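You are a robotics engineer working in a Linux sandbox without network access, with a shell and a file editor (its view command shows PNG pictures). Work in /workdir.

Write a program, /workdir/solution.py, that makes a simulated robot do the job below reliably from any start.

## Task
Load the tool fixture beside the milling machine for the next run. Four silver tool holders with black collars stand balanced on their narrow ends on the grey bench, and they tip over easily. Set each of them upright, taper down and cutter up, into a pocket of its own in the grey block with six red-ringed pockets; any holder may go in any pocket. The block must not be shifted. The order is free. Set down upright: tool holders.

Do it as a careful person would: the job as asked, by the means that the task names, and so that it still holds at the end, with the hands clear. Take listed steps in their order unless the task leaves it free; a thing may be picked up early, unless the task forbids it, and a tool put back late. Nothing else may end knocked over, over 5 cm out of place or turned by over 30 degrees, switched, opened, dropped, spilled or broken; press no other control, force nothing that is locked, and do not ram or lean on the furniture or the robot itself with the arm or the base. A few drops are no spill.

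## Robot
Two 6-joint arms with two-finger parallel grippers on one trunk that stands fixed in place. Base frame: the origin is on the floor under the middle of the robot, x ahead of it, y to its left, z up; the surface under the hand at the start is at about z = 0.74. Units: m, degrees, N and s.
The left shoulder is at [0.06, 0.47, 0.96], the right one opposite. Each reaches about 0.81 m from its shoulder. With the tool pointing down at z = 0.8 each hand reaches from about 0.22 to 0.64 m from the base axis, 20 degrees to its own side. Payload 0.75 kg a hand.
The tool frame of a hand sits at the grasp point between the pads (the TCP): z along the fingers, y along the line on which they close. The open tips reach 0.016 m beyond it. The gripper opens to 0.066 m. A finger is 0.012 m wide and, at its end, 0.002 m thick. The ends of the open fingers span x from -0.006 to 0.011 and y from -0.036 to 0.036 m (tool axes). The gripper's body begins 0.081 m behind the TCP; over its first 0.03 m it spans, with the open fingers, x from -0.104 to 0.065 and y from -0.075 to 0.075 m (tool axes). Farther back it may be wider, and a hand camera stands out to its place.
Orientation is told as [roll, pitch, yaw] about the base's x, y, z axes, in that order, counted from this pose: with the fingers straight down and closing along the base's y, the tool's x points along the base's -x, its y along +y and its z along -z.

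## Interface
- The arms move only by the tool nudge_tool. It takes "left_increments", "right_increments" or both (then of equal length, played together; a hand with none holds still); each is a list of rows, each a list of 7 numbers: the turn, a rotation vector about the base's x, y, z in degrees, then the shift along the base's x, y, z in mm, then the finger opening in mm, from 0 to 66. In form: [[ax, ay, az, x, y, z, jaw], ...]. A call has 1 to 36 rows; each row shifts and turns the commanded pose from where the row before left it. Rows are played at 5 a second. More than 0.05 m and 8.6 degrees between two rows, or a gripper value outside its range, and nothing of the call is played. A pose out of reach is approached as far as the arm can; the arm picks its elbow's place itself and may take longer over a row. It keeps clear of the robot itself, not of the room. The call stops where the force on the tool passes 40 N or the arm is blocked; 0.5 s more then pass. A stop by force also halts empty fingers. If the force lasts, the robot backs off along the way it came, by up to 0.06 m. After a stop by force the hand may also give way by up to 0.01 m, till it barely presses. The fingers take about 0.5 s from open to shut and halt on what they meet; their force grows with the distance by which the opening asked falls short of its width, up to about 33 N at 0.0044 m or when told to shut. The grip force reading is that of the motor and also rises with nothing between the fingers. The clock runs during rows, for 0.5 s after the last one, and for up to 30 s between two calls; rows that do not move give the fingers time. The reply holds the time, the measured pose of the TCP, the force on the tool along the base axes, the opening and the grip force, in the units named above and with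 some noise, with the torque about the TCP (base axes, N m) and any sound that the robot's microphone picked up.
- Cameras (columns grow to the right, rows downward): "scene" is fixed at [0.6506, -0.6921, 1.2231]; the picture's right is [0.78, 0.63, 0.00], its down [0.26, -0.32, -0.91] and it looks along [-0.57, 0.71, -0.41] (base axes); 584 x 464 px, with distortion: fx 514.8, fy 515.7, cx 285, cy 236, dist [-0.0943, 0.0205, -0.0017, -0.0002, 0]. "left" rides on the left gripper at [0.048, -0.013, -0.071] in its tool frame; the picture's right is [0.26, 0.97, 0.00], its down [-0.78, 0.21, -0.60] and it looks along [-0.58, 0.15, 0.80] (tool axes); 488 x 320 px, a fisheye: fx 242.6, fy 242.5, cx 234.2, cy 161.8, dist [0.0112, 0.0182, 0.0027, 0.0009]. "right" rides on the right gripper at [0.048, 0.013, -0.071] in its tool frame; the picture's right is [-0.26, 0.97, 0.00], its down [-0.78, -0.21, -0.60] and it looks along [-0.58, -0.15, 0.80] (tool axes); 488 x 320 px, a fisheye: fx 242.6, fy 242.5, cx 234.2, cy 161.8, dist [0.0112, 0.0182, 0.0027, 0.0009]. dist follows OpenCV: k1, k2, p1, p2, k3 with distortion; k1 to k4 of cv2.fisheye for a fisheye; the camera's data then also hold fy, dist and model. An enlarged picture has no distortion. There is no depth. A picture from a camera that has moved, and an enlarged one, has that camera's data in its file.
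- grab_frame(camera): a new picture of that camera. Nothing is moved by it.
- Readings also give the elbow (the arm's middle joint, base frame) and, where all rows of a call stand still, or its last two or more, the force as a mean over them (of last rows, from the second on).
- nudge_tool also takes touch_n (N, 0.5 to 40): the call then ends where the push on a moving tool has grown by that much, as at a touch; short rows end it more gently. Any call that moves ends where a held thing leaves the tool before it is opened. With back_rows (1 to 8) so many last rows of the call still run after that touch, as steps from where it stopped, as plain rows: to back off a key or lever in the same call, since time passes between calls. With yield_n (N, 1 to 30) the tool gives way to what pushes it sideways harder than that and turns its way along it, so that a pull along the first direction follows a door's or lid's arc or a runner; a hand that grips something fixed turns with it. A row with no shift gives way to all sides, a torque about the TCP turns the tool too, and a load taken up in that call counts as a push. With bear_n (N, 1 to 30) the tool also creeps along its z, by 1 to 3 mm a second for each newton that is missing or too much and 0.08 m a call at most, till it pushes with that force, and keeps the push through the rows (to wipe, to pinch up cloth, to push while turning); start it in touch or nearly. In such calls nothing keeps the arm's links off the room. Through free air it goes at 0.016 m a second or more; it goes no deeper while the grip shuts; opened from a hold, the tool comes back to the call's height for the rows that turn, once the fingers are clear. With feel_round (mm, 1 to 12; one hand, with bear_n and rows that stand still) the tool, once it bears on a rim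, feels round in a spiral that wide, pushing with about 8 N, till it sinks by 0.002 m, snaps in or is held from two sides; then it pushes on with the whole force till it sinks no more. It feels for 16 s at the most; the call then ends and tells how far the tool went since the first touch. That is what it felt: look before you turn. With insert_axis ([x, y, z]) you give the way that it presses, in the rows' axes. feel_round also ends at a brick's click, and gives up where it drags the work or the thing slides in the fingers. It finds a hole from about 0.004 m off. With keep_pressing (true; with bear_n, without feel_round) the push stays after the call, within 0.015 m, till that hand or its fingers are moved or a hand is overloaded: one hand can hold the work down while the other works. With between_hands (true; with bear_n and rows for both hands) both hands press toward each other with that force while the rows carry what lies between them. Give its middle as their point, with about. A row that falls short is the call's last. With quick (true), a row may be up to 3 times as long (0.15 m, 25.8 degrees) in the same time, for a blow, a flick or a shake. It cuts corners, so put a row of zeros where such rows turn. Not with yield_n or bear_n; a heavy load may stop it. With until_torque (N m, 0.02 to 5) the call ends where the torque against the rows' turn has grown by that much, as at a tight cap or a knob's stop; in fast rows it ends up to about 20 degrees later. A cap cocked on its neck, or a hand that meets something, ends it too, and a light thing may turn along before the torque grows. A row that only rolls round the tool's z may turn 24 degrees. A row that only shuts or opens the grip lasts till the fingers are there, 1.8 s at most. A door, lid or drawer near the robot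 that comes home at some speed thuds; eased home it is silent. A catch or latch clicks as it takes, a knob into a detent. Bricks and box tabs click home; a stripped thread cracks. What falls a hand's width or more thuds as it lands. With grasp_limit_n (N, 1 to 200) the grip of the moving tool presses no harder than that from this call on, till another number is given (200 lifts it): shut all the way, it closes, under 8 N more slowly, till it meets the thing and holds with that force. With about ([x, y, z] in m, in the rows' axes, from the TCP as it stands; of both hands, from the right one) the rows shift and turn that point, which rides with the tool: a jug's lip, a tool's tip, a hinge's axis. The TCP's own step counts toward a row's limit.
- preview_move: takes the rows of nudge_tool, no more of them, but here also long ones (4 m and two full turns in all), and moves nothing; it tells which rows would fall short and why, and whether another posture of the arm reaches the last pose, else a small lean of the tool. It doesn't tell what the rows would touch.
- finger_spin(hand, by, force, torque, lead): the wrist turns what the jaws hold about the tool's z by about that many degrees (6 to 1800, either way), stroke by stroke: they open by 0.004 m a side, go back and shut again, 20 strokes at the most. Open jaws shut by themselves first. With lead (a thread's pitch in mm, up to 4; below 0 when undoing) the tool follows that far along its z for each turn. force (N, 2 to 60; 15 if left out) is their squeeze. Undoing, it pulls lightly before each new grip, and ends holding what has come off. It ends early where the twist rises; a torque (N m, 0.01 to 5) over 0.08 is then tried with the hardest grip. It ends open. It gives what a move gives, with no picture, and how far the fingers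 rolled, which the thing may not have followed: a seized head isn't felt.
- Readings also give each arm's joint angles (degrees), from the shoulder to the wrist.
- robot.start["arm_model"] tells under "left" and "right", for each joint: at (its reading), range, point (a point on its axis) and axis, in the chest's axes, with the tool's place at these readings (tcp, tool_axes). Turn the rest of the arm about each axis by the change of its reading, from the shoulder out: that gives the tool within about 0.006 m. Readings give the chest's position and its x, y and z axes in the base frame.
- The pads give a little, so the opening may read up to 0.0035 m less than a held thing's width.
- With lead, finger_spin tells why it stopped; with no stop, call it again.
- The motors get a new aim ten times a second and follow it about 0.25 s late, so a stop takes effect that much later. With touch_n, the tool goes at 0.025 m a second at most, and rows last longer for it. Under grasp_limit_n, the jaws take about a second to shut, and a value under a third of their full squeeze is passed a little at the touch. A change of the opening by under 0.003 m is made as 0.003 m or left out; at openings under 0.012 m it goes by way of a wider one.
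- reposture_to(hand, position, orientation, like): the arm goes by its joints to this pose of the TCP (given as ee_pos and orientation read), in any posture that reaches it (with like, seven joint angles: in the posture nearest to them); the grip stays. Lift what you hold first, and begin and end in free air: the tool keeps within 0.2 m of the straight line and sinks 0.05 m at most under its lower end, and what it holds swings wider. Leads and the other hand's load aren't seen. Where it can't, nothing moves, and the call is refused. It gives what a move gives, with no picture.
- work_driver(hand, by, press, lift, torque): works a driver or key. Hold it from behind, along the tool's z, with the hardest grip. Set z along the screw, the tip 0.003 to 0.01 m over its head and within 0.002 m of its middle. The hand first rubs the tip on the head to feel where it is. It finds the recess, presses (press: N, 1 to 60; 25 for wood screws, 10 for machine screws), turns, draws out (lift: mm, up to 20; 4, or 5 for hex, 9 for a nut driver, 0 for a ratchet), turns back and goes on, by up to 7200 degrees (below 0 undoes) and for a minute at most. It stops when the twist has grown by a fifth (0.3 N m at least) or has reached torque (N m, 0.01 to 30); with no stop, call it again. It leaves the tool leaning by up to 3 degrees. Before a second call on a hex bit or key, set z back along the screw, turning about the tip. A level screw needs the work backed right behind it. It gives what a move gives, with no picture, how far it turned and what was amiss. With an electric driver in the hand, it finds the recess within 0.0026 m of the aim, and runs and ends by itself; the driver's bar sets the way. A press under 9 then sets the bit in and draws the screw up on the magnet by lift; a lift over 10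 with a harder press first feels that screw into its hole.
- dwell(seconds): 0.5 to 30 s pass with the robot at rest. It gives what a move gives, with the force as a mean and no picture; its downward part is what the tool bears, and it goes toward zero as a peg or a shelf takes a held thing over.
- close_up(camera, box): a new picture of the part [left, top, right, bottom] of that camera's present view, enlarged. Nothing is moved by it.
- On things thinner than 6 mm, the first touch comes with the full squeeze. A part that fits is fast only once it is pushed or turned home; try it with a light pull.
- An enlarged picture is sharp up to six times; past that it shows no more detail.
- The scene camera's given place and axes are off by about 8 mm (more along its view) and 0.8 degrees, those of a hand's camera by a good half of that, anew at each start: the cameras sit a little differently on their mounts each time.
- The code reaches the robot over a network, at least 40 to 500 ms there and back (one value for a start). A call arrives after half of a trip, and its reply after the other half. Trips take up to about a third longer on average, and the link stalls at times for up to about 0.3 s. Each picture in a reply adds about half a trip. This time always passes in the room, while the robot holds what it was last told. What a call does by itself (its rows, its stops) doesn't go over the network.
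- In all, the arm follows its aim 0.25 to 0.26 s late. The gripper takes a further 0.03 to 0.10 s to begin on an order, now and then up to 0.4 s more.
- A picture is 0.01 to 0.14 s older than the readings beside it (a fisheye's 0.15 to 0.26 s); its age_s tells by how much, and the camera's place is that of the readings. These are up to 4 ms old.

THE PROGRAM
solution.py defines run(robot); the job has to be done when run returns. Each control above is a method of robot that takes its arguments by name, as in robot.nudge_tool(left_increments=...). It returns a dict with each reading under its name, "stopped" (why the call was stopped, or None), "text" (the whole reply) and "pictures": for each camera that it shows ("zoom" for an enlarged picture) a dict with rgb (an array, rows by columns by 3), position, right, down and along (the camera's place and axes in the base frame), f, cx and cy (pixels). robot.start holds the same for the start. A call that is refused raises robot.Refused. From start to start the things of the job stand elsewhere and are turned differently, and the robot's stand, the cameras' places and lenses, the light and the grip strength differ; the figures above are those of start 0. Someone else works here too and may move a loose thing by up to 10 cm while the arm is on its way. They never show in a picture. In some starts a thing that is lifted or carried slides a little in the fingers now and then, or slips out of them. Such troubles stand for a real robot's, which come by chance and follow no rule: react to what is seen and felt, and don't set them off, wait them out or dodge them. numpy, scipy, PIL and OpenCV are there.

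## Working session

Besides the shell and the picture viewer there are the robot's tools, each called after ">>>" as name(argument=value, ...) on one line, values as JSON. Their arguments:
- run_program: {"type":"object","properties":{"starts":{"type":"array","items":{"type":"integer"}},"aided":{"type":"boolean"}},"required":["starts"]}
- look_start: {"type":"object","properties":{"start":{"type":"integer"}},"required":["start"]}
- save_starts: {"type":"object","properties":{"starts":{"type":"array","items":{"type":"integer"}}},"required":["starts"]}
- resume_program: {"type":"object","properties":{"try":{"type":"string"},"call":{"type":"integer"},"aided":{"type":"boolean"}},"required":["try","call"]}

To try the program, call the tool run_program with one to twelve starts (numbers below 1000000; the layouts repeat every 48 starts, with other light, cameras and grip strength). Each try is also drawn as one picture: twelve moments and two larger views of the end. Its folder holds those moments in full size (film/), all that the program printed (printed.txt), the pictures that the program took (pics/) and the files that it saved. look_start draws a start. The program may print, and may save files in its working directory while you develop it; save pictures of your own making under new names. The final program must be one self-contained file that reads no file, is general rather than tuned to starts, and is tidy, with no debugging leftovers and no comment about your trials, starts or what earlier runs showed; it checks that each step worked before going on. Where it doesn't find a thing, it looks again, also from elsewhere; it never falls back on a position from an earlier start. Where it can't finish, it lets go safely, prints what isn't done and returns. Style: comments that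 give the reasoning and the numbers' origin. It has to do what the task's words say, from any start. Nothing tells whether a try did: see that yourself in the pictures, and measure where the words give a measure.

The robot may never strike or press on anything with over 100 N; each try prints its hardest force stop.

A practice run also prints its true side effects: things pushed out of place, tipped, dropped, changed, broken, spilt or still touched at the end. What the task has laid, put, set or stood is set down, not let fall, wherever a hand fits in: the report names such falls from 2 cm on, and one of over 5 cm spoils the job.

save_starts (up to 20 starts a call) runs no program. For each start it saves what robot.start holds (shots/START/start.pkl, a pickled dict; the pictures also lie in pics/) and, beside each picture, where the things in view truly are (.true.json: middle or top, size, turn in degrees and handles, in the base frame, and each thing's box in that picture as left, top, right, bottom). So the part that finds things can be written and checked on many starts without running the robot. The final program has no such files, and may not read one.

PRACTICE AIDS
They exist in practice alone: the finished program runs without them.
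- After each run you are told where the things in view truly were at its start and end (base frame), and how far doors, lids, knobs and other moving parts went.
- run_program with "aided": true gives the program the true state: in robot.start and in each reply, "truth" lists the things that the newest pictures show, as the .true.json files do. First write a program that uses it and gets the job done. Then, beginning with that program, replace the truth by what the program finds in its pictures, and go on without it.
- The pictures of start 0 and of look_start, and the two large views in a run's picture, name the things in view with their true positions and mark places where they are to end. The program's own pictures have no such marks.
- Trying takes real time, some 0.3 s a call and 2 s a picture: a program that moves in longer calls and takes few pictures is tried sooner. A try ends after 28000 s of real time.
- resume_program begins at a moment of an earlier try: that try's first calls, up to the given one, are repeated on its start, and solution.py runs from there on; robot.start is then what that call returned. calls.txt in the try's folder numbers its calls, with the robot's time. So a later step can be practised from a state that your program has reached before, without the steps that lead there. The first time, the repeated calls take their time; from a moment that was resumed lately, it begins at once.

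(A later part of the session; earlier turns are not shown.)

View /workdir/dev/a.png

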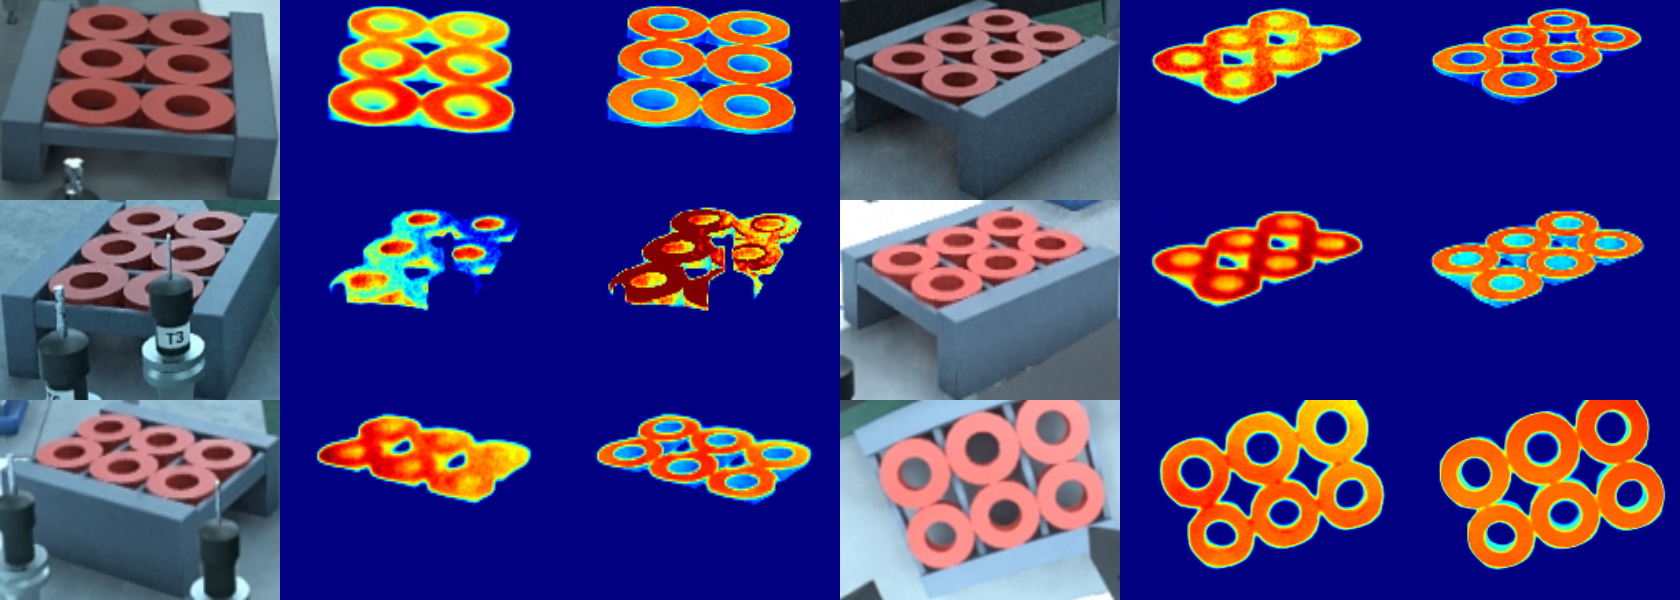

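```bash
cd /workdir/dev; ls -la . src; cat src/a_base.py; cat src/b_vision.py
```

```text
.:
total 15816
drwxr-xr-x 3 agent agent    4096 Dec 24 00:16 .
drwxr-xr-x 7 agent agent    4096 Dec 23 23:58 ..
-rw-r--r-- 1 agent agent  821289 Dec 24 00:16 a.png
-rw-r--r-- 1 agent agent 1228425 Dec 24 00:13 b.png
-rw-r--r-- 1 agent agent   95200 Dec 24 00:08 cal.pkl
-rw-r--r-- 1 agent agent     694 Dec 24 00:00 common.py
-rw-r--r-- 1 agent agent    1340 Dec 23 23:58 exp1.py
-rw-r--r-- 1 agent agent    1844 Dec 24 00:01 exp2.py
-rw-r--r-- 1 agent agent    1083 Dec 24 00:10 exp3.py
-rw-r--r-- 1 agent agent    1565 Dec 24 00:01 geo.py
-rw-r--r-- 1 agent agent 4564555 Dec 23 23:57 m0.png
-rw-r--r-- 1 agent agent 4810041 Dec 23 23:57 m1.png
-rw-r--r-- 1 agent agent 4511807 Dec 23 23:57 m2.png
-rwxr-xr-x 1 agent agent     198 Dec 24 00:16 mk.sh
-rw-r--r-- 1 agent agent    1873 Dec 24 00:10 mot.py
-rw-r--r-- 1 agent agent    1375 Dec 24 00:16 o1
-rw-r--r-- 1 agent agent    1398 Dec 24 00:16 o2
-rw-r--r-- 1 agent agent     489 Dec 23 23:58 rec.py
-rw-r--r-- 1 agent agent    2888 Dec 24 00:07 rk.py
-rw-r--r-- 1 agent agent   40037 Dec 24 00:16 sol.py
drwxr-xr-x 2 agent agent    4096 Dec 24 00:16 src
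-rw-r--r-- 1 agent agent     878 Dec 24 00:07 t1.py
-rw-r--r-- 1 agent agent   14406 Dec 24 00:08 t2.out
-rw-r--r-- 1 agent agent    1614 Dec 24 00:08 t2.py
-rw-r--r-- 1 agent agent    2127 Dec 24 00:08 t3.py
-rw-r--r-- 1 agent agent     998 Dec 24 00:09 t4.py
-rw-r--r-- 1 agent agent    1571 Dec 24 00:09 t5.py
-rw-r--r-- 1 agent agent    1435 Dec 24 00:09 t6.py
-rw-r--r-- 1 agent agent    3273 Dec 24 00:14 t7.py
-rw-r--r-- 1 agent agent    1626 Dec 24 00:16 v1.py
-rw-r--r-- 1 agent agent     711 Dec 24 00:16 v2.py

src:
total 60
drwxr-xr-x 2 agent agent  4096 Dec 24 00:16 .
drwxr-xr-x 3 agent agent  4096 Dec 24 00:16 ..
-rw-r--r-- 1 agent agent  5466 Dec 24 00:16 a_base.py
-rw-r--r-- 1 agent agent 13212 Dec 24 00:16 b_vision.py
-rw-r--r-- 1 agent agent  2560 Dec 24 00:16 c_filter.py
-rw-r--r-- 1 agent agent  9426 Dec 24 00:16 d_arm.py
-rw-r--r-- 1 agent agent  9373 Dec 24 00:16 e_world.py
"""Sets four tool holders upright into the pockets of the rack.

Seeing: the known outlines of the rack, the holders and the fingers are fitted
to the edges in the pictures. One Kalman filter turns these fits into the places
of the things and the errors of the cameras and of the arms' joint readings.

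Planning: an arm reaches far pockets only with its tool tilted outward, so a
search picks the order, the arm, the tilt and the pockets that leave most room.

Moving: the hand is steered by the filter's pose, with the joints' friction made
up for. Every grasp, lift and seating is checked before the next step.

Units: m, radians and N; a pose is a 4 x 4 matrix.
"""
import functools
import heapq
import itertools

import cv2
import numpy as np
from scipy.spatial import ConvexHull
from scipy.spatial.transform import Rotation

MM, DEG = 0.001, np.pi / 180
UP = np.array([0.0, 0.0, 1.0])
BENCH = 0.74                              # given with the task
WORK_AREA = ((0.13, 0.68), (-0.68, 0.52))  # x and y of the bench that the arms reach
HOLDER_COUNT = 4

# The rack, measured in enlarged pictures: 2 x 3 rings that touch each other,
# flush with its top. Its frame lies in the middle of the rings' upper faces.
RACK_HEIGHT, RACK_HALF = 70 * MM, np.array([100, 110]) * MM
RING_OUTER, RING_INNER, RING_DEPTH = 34.9 * MM, 17 * MM, 22 * MM
POCKETS = np.array([[x, y, 0] for x in (-35, 35) for y in (-70, 0, 70)]) * MM

# A holder, measured likewise, as (height, radius) from its foot, where its frame
# lies: pull stud, taper, flange, black neck, black nut, and the thickest cutter.
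PROFILE = np.array([
    (0, 5.5), (6, 5.5), (10, 3.5), (19.4, 3.5), (19.5, 8.8), (64.9, 15.9), (65, 23),
    (84, 23), (84.1, 13), (109.9, 13), (110, 16), (128, 16), (132, 5), (162, 5)]) * MM
FLANGE_UNDERSIDE, NUT_MIDDLE, NUT_WIDTH = 65 * MM, 119 * MM, 32 * MM
# Balls (height, radius) that cover a holder, for clearances and lines of sight.
BALLS = np.array([(6, 7), (22, 10), (40, 13), (56, 16), (75, 24), (98, 15), (119, 18),
                  (138, 7), (148, 7), (158, 7)]) * MM
JAW_OPEN = 66 * MM


# ---------------------------------------------------------------- geometry

def unit(v):
    return v / np.maximum(np.linalg.norm(v, axis=-1, keepdims=True), 1e-12)


def spin(axis, angle):
    """Rotation matrices about the x, y or z axis (0, 1, 2)."""
    turn = np.zeros(np.shape(angle) + (3, 3))
    i, j = (axis + 1) % 3, (axis + 2) % 3
    turn[..., axis, axis] = 1
    turn[..., i, i] = turn[..., j, j] = np.cos(angle)
    turn[..., j, i] = np.sin(angle)
    turn[..., i, j] = -turn[..., j, i]
    return turn


def pose(turn=np.eye(3), place=(0, 0, 0)):
    out = np.zeros(np.broadcast_shapes(np.shape(turn)[:-2], np.shape(place)[:-1]) + (4, 4))
    out[..., :3, :3], out[..., :3, 3], out[..., 3, 3] = turn, place, 1
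    return out


def shift(place):
    return pose(place=place)


def inverse(frame):
    return np.linalg.inv(frame)


def apply(frame, points):
    """Points (n x 3) carried by one pose or by a stack of poses."""
    return points @ np.swapaxes(frame[..., :3, :3], -1, -2) + frame[..., None, :3, 3]


def from_vector(v):
    """The pose for six numbers: a shift and a rotation vector."""
    return pose(Rotation.from_rotvec(v[..., 3:]).as_matrix(), v[..., :3])


def to_vector(frame):
    turn = Rotation.from_matrix(frame[..., :3, :3]).as_rotvec()
    return np.concatenate([frame[..., :3, 3], turn], -1)


def on_axis(frame, heights):
    """The points at these heights on a frame's z axis."""
    return apply(frame, np.outer(heights, UP))


def lean(frame):
    """The angle between a frame's z axis and the vertical."""
    return np.arccos(np.clip(frame[..., 2, 2], -1, 1))


def wrap(angle):
    return (angle + np.pi) % (2 * np.pi) - np.pi


class Solid:
    """A convex body, given by its corners in mm."""

    def __init__(self, corners):
        self.corners = np.array(list(corners), float) * MM
        faces = np.unique(ConvexHull(self.corners).equations.round(7), axis=0)
        self.normals, self.offsets = faces[:, :3], faces[:, 3]

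    def distance(self, points):
        """Exact before a face, too small (so on the safe side) near an edge."""
        return (points @ self.normals.T + self.offsets).max(-1)

    def hides(self, eye, points):
        start = self.normals @ eye + self.offsets
        rate = (points - eye) @ self.normals.T
        crossing = -start / np.where(rate == 0, 1e-12, rate)
        enters = np.where(rate < 0, crossing, 0).max(-1)
        leaves = np.where(rate >= 0, crossing, 1).min(-1)
        return (enters > 0) & (enters < np.minimum(leaves, 1))


def box(xs, ys, zs):
    return Solid(itertools.product(xs, ys, zs))


@functools.lru_cache(maxsize=None)
def gripper_solids(opening_mm):
    """The gripper in its tool frame, from the task's figures and from pictures."""
    solids = [box((-25, 28), (-75, 75), (-112, -70)),      # rails
              box((-35, 35), (-35, 35), (-225, -110)),     # motor and wrist
              box((-120, -30), (-25, 25), (-150, -95)),    # bracket on its back
              box((32, 66), (-32, 32), (-95, -56))]        # hand camera
    for side in (-1, 1):
        pad = side * (opening_mm / 2 + np.array([0, 3, 5, 26, 42]))
        solids.append(Solid([*itertools.product((-2, 10), pad[:2], [16]),
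                             *itertools.product((-22, 22), pad[2:4], [-40])]))
        solids.append(box((-28, 31), pad[[1, 4]], (-72, -36)))
    return solids


# ---------------------------------------------------------------- pictures

class Picture:
    """One picture, its lens, and the pose that the robot gives for its camera."""

    def __init__(self, camera, data):
        self.camera = camera
        self.rgb = np.asarray(data["rgb"], np.float32)
        axes = np.array([data["right"], data["down"], data["along"]]).T
        self.given_pose = pose(Rotation.from_matrix(axes).as_matrix(), data["position"])
        self.focal = np.array([data["f"], data.get("fy", data["f"])])
        self.centre = np.array([data["cx"], data["cy"]])
        self.model, self.dist = data.get("model"), data.get("dist")
        self.size = np.array(self.rgb.shape[1::-1])

    def project(self, points):
        """Pixels of points given in the camera's frame."""
        k = self.dist
        if self.model == "fisheye":
            off = np.linalg.norm(points[..., :2], axis=-1, keepdims=True) + 1e-12
            angle = np.arctan2(off, points[..., 2:])
            gain = np.polyval([*k[3::-1], 1], angle * angle)
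            return points[..., :2] * (angle * gain / off) * self.focal + self.centre
        flat = points[..., :2] / np.maximum(points[..., 2:], 1e-4)
        if k is not None:
            x, y = flat[..., 0], flat[..., 1]
            r2 = np.minimum(x * x + y * y, 1)  # the polynomial holds within the view only
            gain = 1 + r2 * (k[0] + r2 * (k[1] + r2 * k[4]))
            gain = gain + 2 * (k[2] * y + k[3] * x) * (r2 < 1)
            flat = np.stack([x * gain + k[3] * r2, y * gain + k[2] * r2], -1)
        return flat * self.focal + self.centre

    def contains(self, pixels, border=4):
        return ((pixels > border) & (pixels < self.size - 1 - border)).all(-1)

    def darkness(self):
        """Minus the log of the brightness: its differences don't depend on the light."""
        return -np.log(cv2.GaussianBlur(self.rgb.mean(-1), (0, 0), 0.6) + 10)

    def redness(self):
        """About 1 on the rings' lit faces, less on their walls, 0 on grey or orange."""
        red, green, blue = np.moveaxis(self.rgb, -1, 0)
        excess = np.maximum(red - (green + blue) / 2 - np.abs(green - blue), 0)
        clear = excess[(excess > 0.25 * red) & (excess > 20)]
        return excess / np.float32(np.percentile(clear, 70) if clear.size > 50 else 100)


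def sample(image, pixels):
    """Values of an image at a two-dimensional array of pixels; NaN outside it."""
    pixels = np.clip(pixels, -9, 9999).astype(np.float32)
    return np.concatenate([  # remap takes at most 32767 rows at a time
        cv2.remap(image, pixels[i:i + 30000], None, cv2.INTER_LINEAR,
                  borderMode=cv2.BORDER_CONSTANT, borderValue=(np.nan,) * 3)
        for i in range(0, len(pixels), 30000)])


# ---------------------------------------------------------------- outlines
# An outline is an array with a row per edge point: its place, the edge's
# direction, a step across the edge to the outside, and 1 where the inside is
# known to be the darker (or redder) side, else 0.

def outline_rows(points, along, outward, signed):
    return np.column_stack([*np.broadcast_arrays(points, along, outward),
                            np.full(len(points), float(signed))])


def step_across(rows, eye, length):
    """Makes the outward steps square to the line of sight, and this long."""
    across = unit(np.cross(rows[:, 3:6], rows[:, :3] - eye))
    rows[:, 6:9] = length * across * np.sign((across * rows[:, 6:9]).sum(-1, keepdims=True))
    return rows


def circle(count, start=0.0):
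    return spin(2, start + np.arange(count) * 2 * np.pi / count)[:, :, 0]


def rack_outline(eye):
    out = circle(24, 7.5 * DEG)
    rows = np.concatenate([
        outline_rows(middle + out * radius, np.cross(UP, out), out * step, True)
        for middle in POCKETS for radius, step in ((RING_OUTER, 6 * MM), (RING_INNER, -8 * MM))])
    # No edge shows where two rings touch.
    second = np.sort(np.linalg.norm(rows[:, None, :3] - POCKETS, axis=-1))[:, 1]
    return rows[second > RING_OUTER + 6 * MM]


def holder_outline(eye):
    """The rims and the side lines of a holder that can be seen from the eye."""
    bearing, away = np.arctan2(eye[1], eye[0]), np.hypot(eye[0], eye[1])
    parts = []
    # Rims: height, radius, which way along the axis is outside, black inside.
    for height, radius, face, black in (
            (128, 16, 1, True), (110, 16, -1, True), (84.2, 13, -1, True), (84, 23, 1, False),
            (77.5, 23, 1, False), (71, 23, 1, False), (65, 23, -1, False), (19.5, 8.8, -1, False)):
        out = circle(2 * round(radius * 0.7), bearing)
        points = (out * radius + UP * height) * MM
        front = ((eye - points) * out).sum(-1) > 0
        outward = out + UP * face
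        if radius == 13:      # the neck's foot: black above it, the flange below
            keep, outward = front, out * 0 - UP
        elif black:           # black on black shows nothing, so only the skyline counts
            keep = front != (face * (eye[2] - height * MM) > 0)
            if face > 0:      # from a low angle the nut's cone and the cutter rise over it
                keep &= eye[2] - height * MM > 0.4 * away
        else:
            keep = front | (height in (84, 65))
        parts.append(outline_rows(points, np.cross(UP, out), outward, black)[keep])
    # Side lines: their two ends, the number of points, black inside. The neck
    # bears a white label, so either of its sides may be the darker one.
    for low, high, count, black in ((111.5, 126.5, 8, True), (87, 108, 8, False),
                                    (79, 83, 2, False), (66, 70, 2, False),
                                    (22, 62, 12, False), (11, 18, 3, False), (1, 5, 2, False)):
        heights = np.linspace(low, high, count) * MM
        radii = np.interp(heights, *PROFILE.T)
        slope = (radii[-1] - radii[0]) / (heights[-1] - heights[0])
        grazing = (radii[0] + slope * (eye[2] - heights[0])) / max(away, 1e-6)
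        if abs(grazing) < 0.8:
            for side in (-1, 1):
                out = circle(1, bearing + side * np.arccos(grazing))
                points = out * radii[:, None] + np.outer(heights, UP)
                parts.append(outline_rows(points, UP + slope * out, out, black))
    rows = np.concatenate(parts)
    # Walk from each point toward the eye, to drop those behind the holder itself.
    walk = rows[:, None, :3] + (unit(eye - rows[:, :3])[:, None]
                                * np.arange(2, 130, 3)[:, None] * MM)
    within = np.interp(walk[..., 2], *PROFILE.T, left=0, right=0) - 0.2 * MM
    behind = (np.hypot(walk[..., 0], walk[..., 1]) < within).any(-1)
    return step_across(rows[~behind], eye, 2.5 * MM)


def finger_outline(eye):
    """The ends of the open fingers (tool frame), as measured in hand pictures."""
    parts = []
    for side in (-1, 1):
        for start, end, count, outward in (
                ((7.5, 0, 14.5), (0.6, 0, 14.5), 6, (0, -1, 0)),          # tip
                ((-1.5, 0.2, 12.5), (-14.9, 3.8, -25.5), 14, (0, -1, 0)),  # far side of the pad
                ((9.2, 2.6, 13), (15.1, 14.4, -15.5), 14, (1, 0, 1))):     # back
            mirror = np.array([1, side, 1])
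            points = (np.linspace(start, end, count) * MM + [0, JAW_OPEN / 2, 0]) * mirror
            parts.append(outline_rows(points, unit(points[-1] - points[0]), outward * mirror, True))
    return step_across(np.concatenate(parts), eye, 1.5 * MM)


# ---------------------------------------------------------------- matching

def contrast(picture, rows, frames, red):
    """How well an outline's edges show (at most 1), for poses in the camera's frame."""
    image = picture.redness if red else picture.darkness
    inner, outer = (sample(image, picture.project(apply(frames, rows[:, :3] + way * rows[:, 6:9])))
                    for way in (-1, 1))
    if red:  # a ring's face lies over 0.8, its walls and all else under 0.6
        return np.nan_to_num(np.clip(inner, 0.6, 0.8) - np.clip(outer, 0.6, 0.8)).mean(-1) * 5
    # A step of a third in brightness is a full edge. Edges of either sign are
    # common in clutter and count half.
    step = np.clip(np.nan_to_num(inner - outer) * 3, -1, 1)
    signed = rows[:, 9] > 0
    return np.where(signed, step, np.abs(step) / 2).sum(-1) / np.where(signed, 1, 0.5).sum()


def find_edges(picture, rows, frame, red, reach):
    """Seeks an edge within reach (pixels) across each point of an outline.

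    Returns where it lies, its normal, and whether there is one."""
    here, ahead, outside = (picture.project(apply(frame, rows[:, :3] + step))
                            for step in (0, rows[:, 3:6] * 1e-4, rows[:, 6:9] * 0.05))
    normal = unit((ahead - here)[:, ::-1] * [1, -1])
    normal *= np.sign((normal * (outside - here)).sum(-1, keepdims=True))
    offsets = np.arange(-2 * np.ceil(reach) - 3, 2 * np.ceil(reach) + 4) / 2
    line = here[:, None] + offsets[:, None] * normal[:, None]
    image = picture.redness if red else picture.rgb
    sideways = unit(ahead - here)[:, None]  # three lines side by side, against grain
    values = sum(sample(image, line + k * sideways) for k in (-1, 0, 1)) / 3
    rise = np.nan_to_num(values[:, 4:] - values[:, :-4])
    if red:
        strength = -rise * (values[:, :-4] > 0.6) / 0.15
    else:
        level = np.nan_to_num(values).mean((1, 2))[:, None]
        strength = np.sqrt((rise ** 2).mean(-1)) / (2 + 0.03 * level)
        strength[(rows[:, 9:] > 0) & (rise.sum(-1) < 0)] *= 0.4
    before, peak, after = strength[:, :-2], strength[:, 1:-1], strength[:, 2:]
    offsets = offsets[3:-3]
    is_edge = (peak > 1) & (peak >= before) & (peak >= after)
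    merit = is_edge * np.sqrt(np.clip(peak, 0, 6)) * np.exp(-(offsets / reach) ** 2)
    best = np.arange(len(rows)), merit.argmax(-1)
    curve = np.minimum(before[best] - 2 * peak[best] + after[best], -1e-6)
    offset = offsets[best[1]] + np.clip((before[best] - after[best]) / curve / 4, -0.25, 0.25)
    return here + offset[:, None] * normal, normal, is_edge[best]


class Thing:
    """A rack, holder or pair of fingers. Its pose is base times a small correction
    that the filter keeps; base is in the tool frame of the arm that has it, if any."""

    def __init__(self, outline):
        self.outline, self.red = outline, outline is rack_outline
        self.base, self.arm = np.eye(4), None


class Fit:
    """A thing's pose in a camera's frame, from an expected pose and its covariance.

    contrast and share (of the outline's points that lie on an edge) tell how well
    it fits; weight and pull are the normal equations of those edges at that pose."""

    DRAWS = np.random.default_rng(0).normal(size=(1200, 6))

    def __init__(self, picture, thing, expected, spread, visible):
        self.frame, self.count, self.contrast, self.share = expected, 0, 0.0, 0.0
        prior = np.linalg.inv(spread)
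        # Poses are drawn from the covariance, then ever closer round the best one.
        offset = np.zeros(6)
        for scale, count in ((1.4, 1200), (0.5, 400), (0.2, 300)):
            rows = visible(self.frame)
            if len(rows) < 15:
                return
            tries = offset + scale * self.DRAWS[:count] @ np.linalg.cholesky(spread).T
            tries[0] = offset
            merit = contrast(picture, rows, expected @ from_vector(tries), thing.red)
            offset = tries[(merit - 0.003 * ((tries @ prior) * tries).sum(-1)).argmax()]
            self.frame = expected @ from_vector(offset)
        pixels_per_mm = picture.focal[0] * MM / np.median(
            np.linalg.norm(apply(self.frame, rows[:, :3]), axis=-1))
        for reach_mm, least in ((3, 3), (2, 2.5), (1.5, 2), (1, 1.5), (1, 1.5)):
            reach = max(reach_mm * pixels_per_mm, least)
            rows = visible(self.frame)
            if len(rows) < 15:
                return
            edges, normal, found = find_edges(picture, rows, self.frame, thing.red, reach)
            for _ in range(3):
                nudged = self.frame @ from_vector(np.vstack([np.zeros(6), np.eye(6) * 1e-5]))
                misses = ((picture.project(apply(nudged, rows[:, :3])) - edges) * normal).sum(-1)
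                miss, slope = misses[0], (misses[1:] - misses[0]) / 1e-5
                # Edges are good to half a pixel, but neighbours err alike: at most
                # 40 count as independent. Far ones are likely other things' edges.
                trust = found / (1 + (3 * miss / reach) ** 2) ** 2 * min(1, 40 / len(rows)) / 0.25
                self.weight, self.pull = (slope * trust) @ slope.T, -(slope * trust) @ miss
                offset = to_vector(inverse(expected) @ self.frame)
                step = np.linalg.solve(self.weight + prior, self.pull - prior @ offset)
                self.frame = self.frame @ from_vector(step)
                self.pull -= self.weight @ step
        self.count = len(rows)
        self.share = np.mean(found & (np.abs(miss) < reach / 2))
        self.contrast = contrast(picture, rows, self.frame[None], thing.red)[0]
        self.surprise = np.sqrt(offset @ prior @ offset)
```

```bash
cd /workdir/dev; cat src/c_filter.py; cat src/d_arm.py
```

```text
# ---------------------------------------------------------------- estimation

def sigmas(mm, degrees):
    return np.concatenate([np.broadcast_to(mm, 3) * MM, np.broadcast_to(degrees, 3) * DEG])


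class Filter:
    """An iterated Kalman filter whose state is made of named blocks of six numbers."""

    def __init__(self):
        self.blocks, self.state, self.covariance = {}, np.zeros(0), np.zeros((0, 0))

    def __getitem__(self, key):
        return self.state[self.blocks[key]]

    def reset(self, key, sigma):
        if key not in self.blocks:
            self.blocks[key] = len(self.state) + np.arange(6)
            self.state = np.pad(self.state, (0, 6))
            self.covariance = np.pad(self.covariance, (0, 6))
        block = self.blocks[key]
        self.state[block] = self.covariance[block] = self.covariance[:, block] = 0
        self.loosen(key, sigma)

    def loosen(self, key, sigma):
        self.covariance[self.blocks[key], self.blocks[key]] += np.square(sigma)

    def forget(self, key):
        keep = np.delete(np.arange(len(self.state)), self.blocks.pop(key))
        self.state, self.covariance = self.state[keep], self.covariance[np.ix_(keep, keep)]
        self.blocks = {name: 6 * i + np.arange(6) for i, name in enumerate(self.blocks)}

    def linearise(self, predict, keys, about):
        """The predicted pose as an offset from about, and its slopes by the state."""
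        columns = np.concatenate([self.blocks[key] for key in keys])
        frames = [predict()]
        for column in columns:
            self.state[column] += 1e-6
            frames.append(predict())
            self.state[column] -= 1e-6
        offsets = to_vector(inverse(about) @ np.array(frames))
        slopes = np.zeros((6, len(self.state)))
        slopes[:, columns] = (offsets[1:] - offsets[0]).T / 1e-6
        return offsets[0], slopes

    def update(self, predict, keys, fit, noise):
        """Takes in a fit, which may well leave some directions open."""
        before = self.state.copy()
        for _ in range(3):
            offset, slopes = self.linearise(predict, keys, fit.frame)
            offset = offset + slopes @ (before - self.state)
            spread = slopes @ self.covariance @ slopes.T + noise
            gain = self.covariance @ slopes.T @ np.linalg.inv(np.eye(6) + fit.weight @ spread)
            self.state = before + gain @ (fit.pull - fit.weight @ offset)
        self.covariance -= gain @ fit.weight @ slopes @ self.covariance
        self.covariance = (self.covariance + self.covariance.T) / 2


# ---------------------------------------------------------------- arms

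class Trouble(Exception):
    """A step didn't work."""


class Arm:
    """One arm. Its six angles are: the bearing of its plane, the rise of the upper
    arm, the bend of the elbow, and the roll, bend and roll of the wrist."""

    TOOL_AXES = spin(1, 90 * DEG)  # the tool's z lies along the last link
    # arm_model's ranges in these terms, less a margin. The elbow keeps from full
    # stretch and the wrist from straight, where small steps need wide swings.
    LOWEST = np.array([-150, 12, 24, -135, 14, -160]) * DEG
    HIGHEST = np.array([150, 135, 150, 135, 120, 160]) * DEG
    # How far a joint trails its aim either way, measured in slow moves to and fro.
    FRICTION = np.array([0.15, 0.8, 0.45, 0.15, 0.27, 0.1]) * DEG
    # How far a joint yields to a holder's weight, per metre of lever.
    YIELD = np.array([0, 1.0, 1.2, 3.0, 6.0, 10.0]) * DEG

    def __init__(self, robot, side, estimate):
        self.robot, self.side, self.estimate = robot, side, estimate
        start, model = robot.start, robot.start["arm_model"][side]
        points = np.array([model["point"][i] for i in (1, 3, 5)] + [model["tcp"]])
        self.lengths = np.linalg.norm(np.diff(points, axis=0), axis=1)
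        self.shoulder = points[0] + np.round(start["chest position"], 3)
        self.read(start)
        self.camera_mount = inverse(self.forward(self.angles)) @ Picture(
            side, start["pictures"][side]).given_pose
        self.aim, self.jaw, self.load = self.angles.copy(), JAW_OPEN, 0.0
        # Per joint, aim - angle = lag[0] + lag[1] * (the way it last moved).
        self.lag = np.stack([np.zeros(6), self.FRICTION], -1)
        self.lag_covariance = np.array([np.diag([DEG, f / 4]) ** 2 for f in self.FRICTION])
        # The readings' errors act like fixed offsets of the joints, largest in the
        # wrist. The sizes, here and of the camera's mount, follow the task's figures.
        estimate.reset((side, "joints"), np.array([0.9, 0.6, 0.6, 2.2, 1.8, 3.0]) * DEG)
        estimate.reset((side, "mount"), sigmas((3, 3, 5), 0.35))
        estimate.reset((side, "sag"), np.array([0.05, 0.3, 0.3, 0.5, 0.7, 0.5]) * DEG)
        self.fingers = Thing(finger_outline)
        self.fingers.arm = self
        estimate.reset(self.fingers, np.zeros(6))

    def forward(self, angles):
        q = np.moveaxis(angles, -1, 0)
        upper = spin(2, q[0]) @ spin(1, -q[1])
        fore = upper @ spin(1, q[2])
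        hand = fore @ spin(0, q[3]) @ spin(1, q[4]) @ spin(0, q[5])
        reach = sum(length * link[..., 0] for length, link in zip(self.lengths, (upper, fore, hand)))
        return pose(hand @ self.TOOL_AXES, self.shoulder + reach)

    def backward(self, tool):
        """The angles for tool poses; out of reach, the elbow comes out straight."""
        upper, fore, hand = self.lengths
        wrist = tool[..., :3, 3] - hand * tool[..., :3, 2] - self.shoulder
        span = np.linalg.norm(wrist, axis=-1)
        bearing = np.arctan2(wrist[..., 1], wrist[..., 0])
        bend = np.arccos(np.clip((span ** 2 - upper ** 2 - fore ** 2) / (2 * upper * fore), -1, 1))
        rise = np.arcsin(wrist[..., 2] / span) + np.arctan2(fore * np.sin(bend),
                                                            upper + fore * np.cos(bend))
        rest = spin(1, rise - bend) @ spin(2, -bearing) @ tool[..., :3, :3] @ self.TOOL_AXES.T
        return np.stack([bearing, rise, bend, np.arctan2(rest[..., 1, 0], -rest[..., 2, 0]),
                         np.arccos(np.clip(rest[..., 0, 0], -1, 1)),
                         np.arctan2(rest[..., 0, 1], rest[..., 0, 2])], -1)

    def offsets(self):
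        return self.estimate[self.side, "joints"] + self.load * self.estimate[self.side, "sag"]

    def tool(self):
        """Where the tool truly is."""
        return self.forward(self.angles + self.offsets())

    def margin(self, tools):
        """How far the joints stay within their ranges at these poses."""
        angles = self.backward(tools) - self.offsets()
        return np.minimum(angles - self.LOWEST, self.HIGHEST - angles).min(-1)

    def read(self, reply):
        turn = Rotation.from_euler("xyz", reply[self.side + "_orientation"], degrees=True)
        self.angles = self.backward(pose(turn.as_matrix() @ spin(1, np.pi),
                                         reply[self.side + "_ee_pos"]))
        self.opening = reply[self.side + "_gripper_width"]
        self.force = np.array(reply[self.side + "_wrist_force"])

    def yielding(self, angles):
        """The extra aim with which the joints bear a holder."""
        heights = self.forward(angles + np.vstack([np.zeros(6), np.eye(6) * 1e-5]))[:, 2, 3]
        return self.YIELD * (heights[1:] - heights[0]) / 1e-5

    def follow(self, tools, step, load=None, rest=0):
        """Takes the tool through closely spaced true poses, by step (m) a row."""
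        old_load, self.load = self.load, self.load if load is None else load
        path = np.vstack([self.angles, self.backward(tools) - self.offsets()])
        path = self.paced(path, step)
        # Each joint's aim leads it by its friction, on the side to which it moves.
        way = (self.aim - self.angles - old_load * self.yielding(self.angles) - self.lag[:, 0])
        way = np.clip(way / self.lag[:, 1], -1, 1)
        aims, run = [], np.zeros(6)
        for last, angles in zip(path, path[1:]):
            change = angles - last
            way = np.clip(way + change / (0.06 * DEG), -1, 1)
            run = np.where(run * change < 0, change, run + change)
            aims.append(angles + self.lag[:, 0] + self.lag[:, 1] * way
                        + self.load * self.yielding(angles))
        self.send(aims + aims[-1:] * rest, [self.jaw] * (len(aims) + rest))
        drift = 0.05 * DEG + 0.01 * np.abs(path[-1] - path[0]).max() + abs(self.load - old_load) * 0.3 * DEG
        self.learn_lag(way, np.abs(run) > 0.12 * DEG, drift)

    def paced(self, path, step):
        """Joint angles row by row along a path, easing in and out."""
        moves = to_vector(inverse(self.forward(path[:-1])) @ self.forward(path[1:]))
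        # A row turns the tool by 5 degrees at most (the limit is 8.6), a joint by 8.
        rows = np.max([np.linalg.norm(moves[:, :3], axis=1) / step,
                       np.linalg.norm(moves[:, 3:], axis=1) / (5 * DEG),
                       np.abs(np.diff(path, axis=0)).max(1) / (8 * DEG)], axis=0)
        rows = np.concatenate([[0], np.cumsum(rows + 1e-9)])
        speeds = np.convolve(np.ones(int(np.ceil(rows[-1]))), np.ones(3 if rows[-1] > 1 else 1))
        times = np.concatenate([[0], np.cumsum(speeds)]) / speeds.sum() * rows[-1]
        return np.stack([np.interp(times, rows, joint) for joint in path.T], -1)

    def learn_lag(self, way, moved, drift):
        """A small Kalman filter per joint, on how far it has stopped from its aim."""
        seen = self.aim - self.angles - self.load * self.yielding(self.angles)
        self.lag_covariance[:, 0, 0] += drift ** 2
        for joint in np.flatnonzero(moved):
            slopes, covariance = np.array([1, way[joint]]), self.lag_covariance[joint]
            gain = covariance @ slopes / (slopes @ covariance @ slopes + (0.07 * DEG) ** 2)
            self.lag[joint] += gain * (seen[joint] - slopes @ self.lag[joint])
            covariance -= np.outer(gain, slopes @ covariance)
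        self.lag[:, 1] = np.clip(self.lag[:, 1], 0.4 * self.FRICTION, 1.6 * self.FRICTION)

    def send(self, aims, jaws):
        """Plays joint aims and openings as rows, 36 to a call."""
        for first in range(0, len(aims), 36):
            chunk = np.vstack([self.aim, *aims[first:first + 36]])
            frames = self.forward(chunk)
            turns = Rotation.from_matrix(frames[1:, :3, :3] @ frames[:-1, :3, :3].swapaxes(1, 2))
            rows = np.column_stack([turns.as_rotvec(degrees=True),
                                    np.diff(frames[:, :3, 3], axis=0) / MM,
                                    np.round(np.array(jaws[first:first + 36]) / MM, 1)])
            reply = self.robot.nudge_tool(**{self.side + "_increments": rows.tolist()})
            self.read(reply)
            self.aim, self.jaw = chunk[-1], rows[-1, 6] * MM
            if reply["stopped"]:
                self.aim = self.angles.copy()
                self.lag_covariance[:, 0, 0] += DEG ** 2
                raise Trouble(f"the {self.side} arm was stopped: {reply['stopped']}")

    def grip(self, *openings):
        """Moves the fingers through these openings, a row each, with the arm still."""
        self.send([self.aim] * len(openings), openings)

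    def line(self, target, step, **options):
        self.follow(straight(self.tool(), target), step, **options)

    def settle(self, target, within, tries=3, point=(0, 0, 0)):
        """Corrects the pose until a point of the tool is in place; tells what is left."""
        for left in range(tries, -1, -1):
            miss = np.linalg.norm((self.tool() - target) @ [*point, 1])
            if miss < within or not left:
                return miss
            self.line(target, 6 * MM, rest=1)


def straight(start, end, count=12):
    """Poses on the straight way between two poses, without the first."""
    move = to_vector(inverse(start) @ end)
    return start @ from_vector(np.outer(np.linspace(0, 1, count + 1)[1:], move))
```

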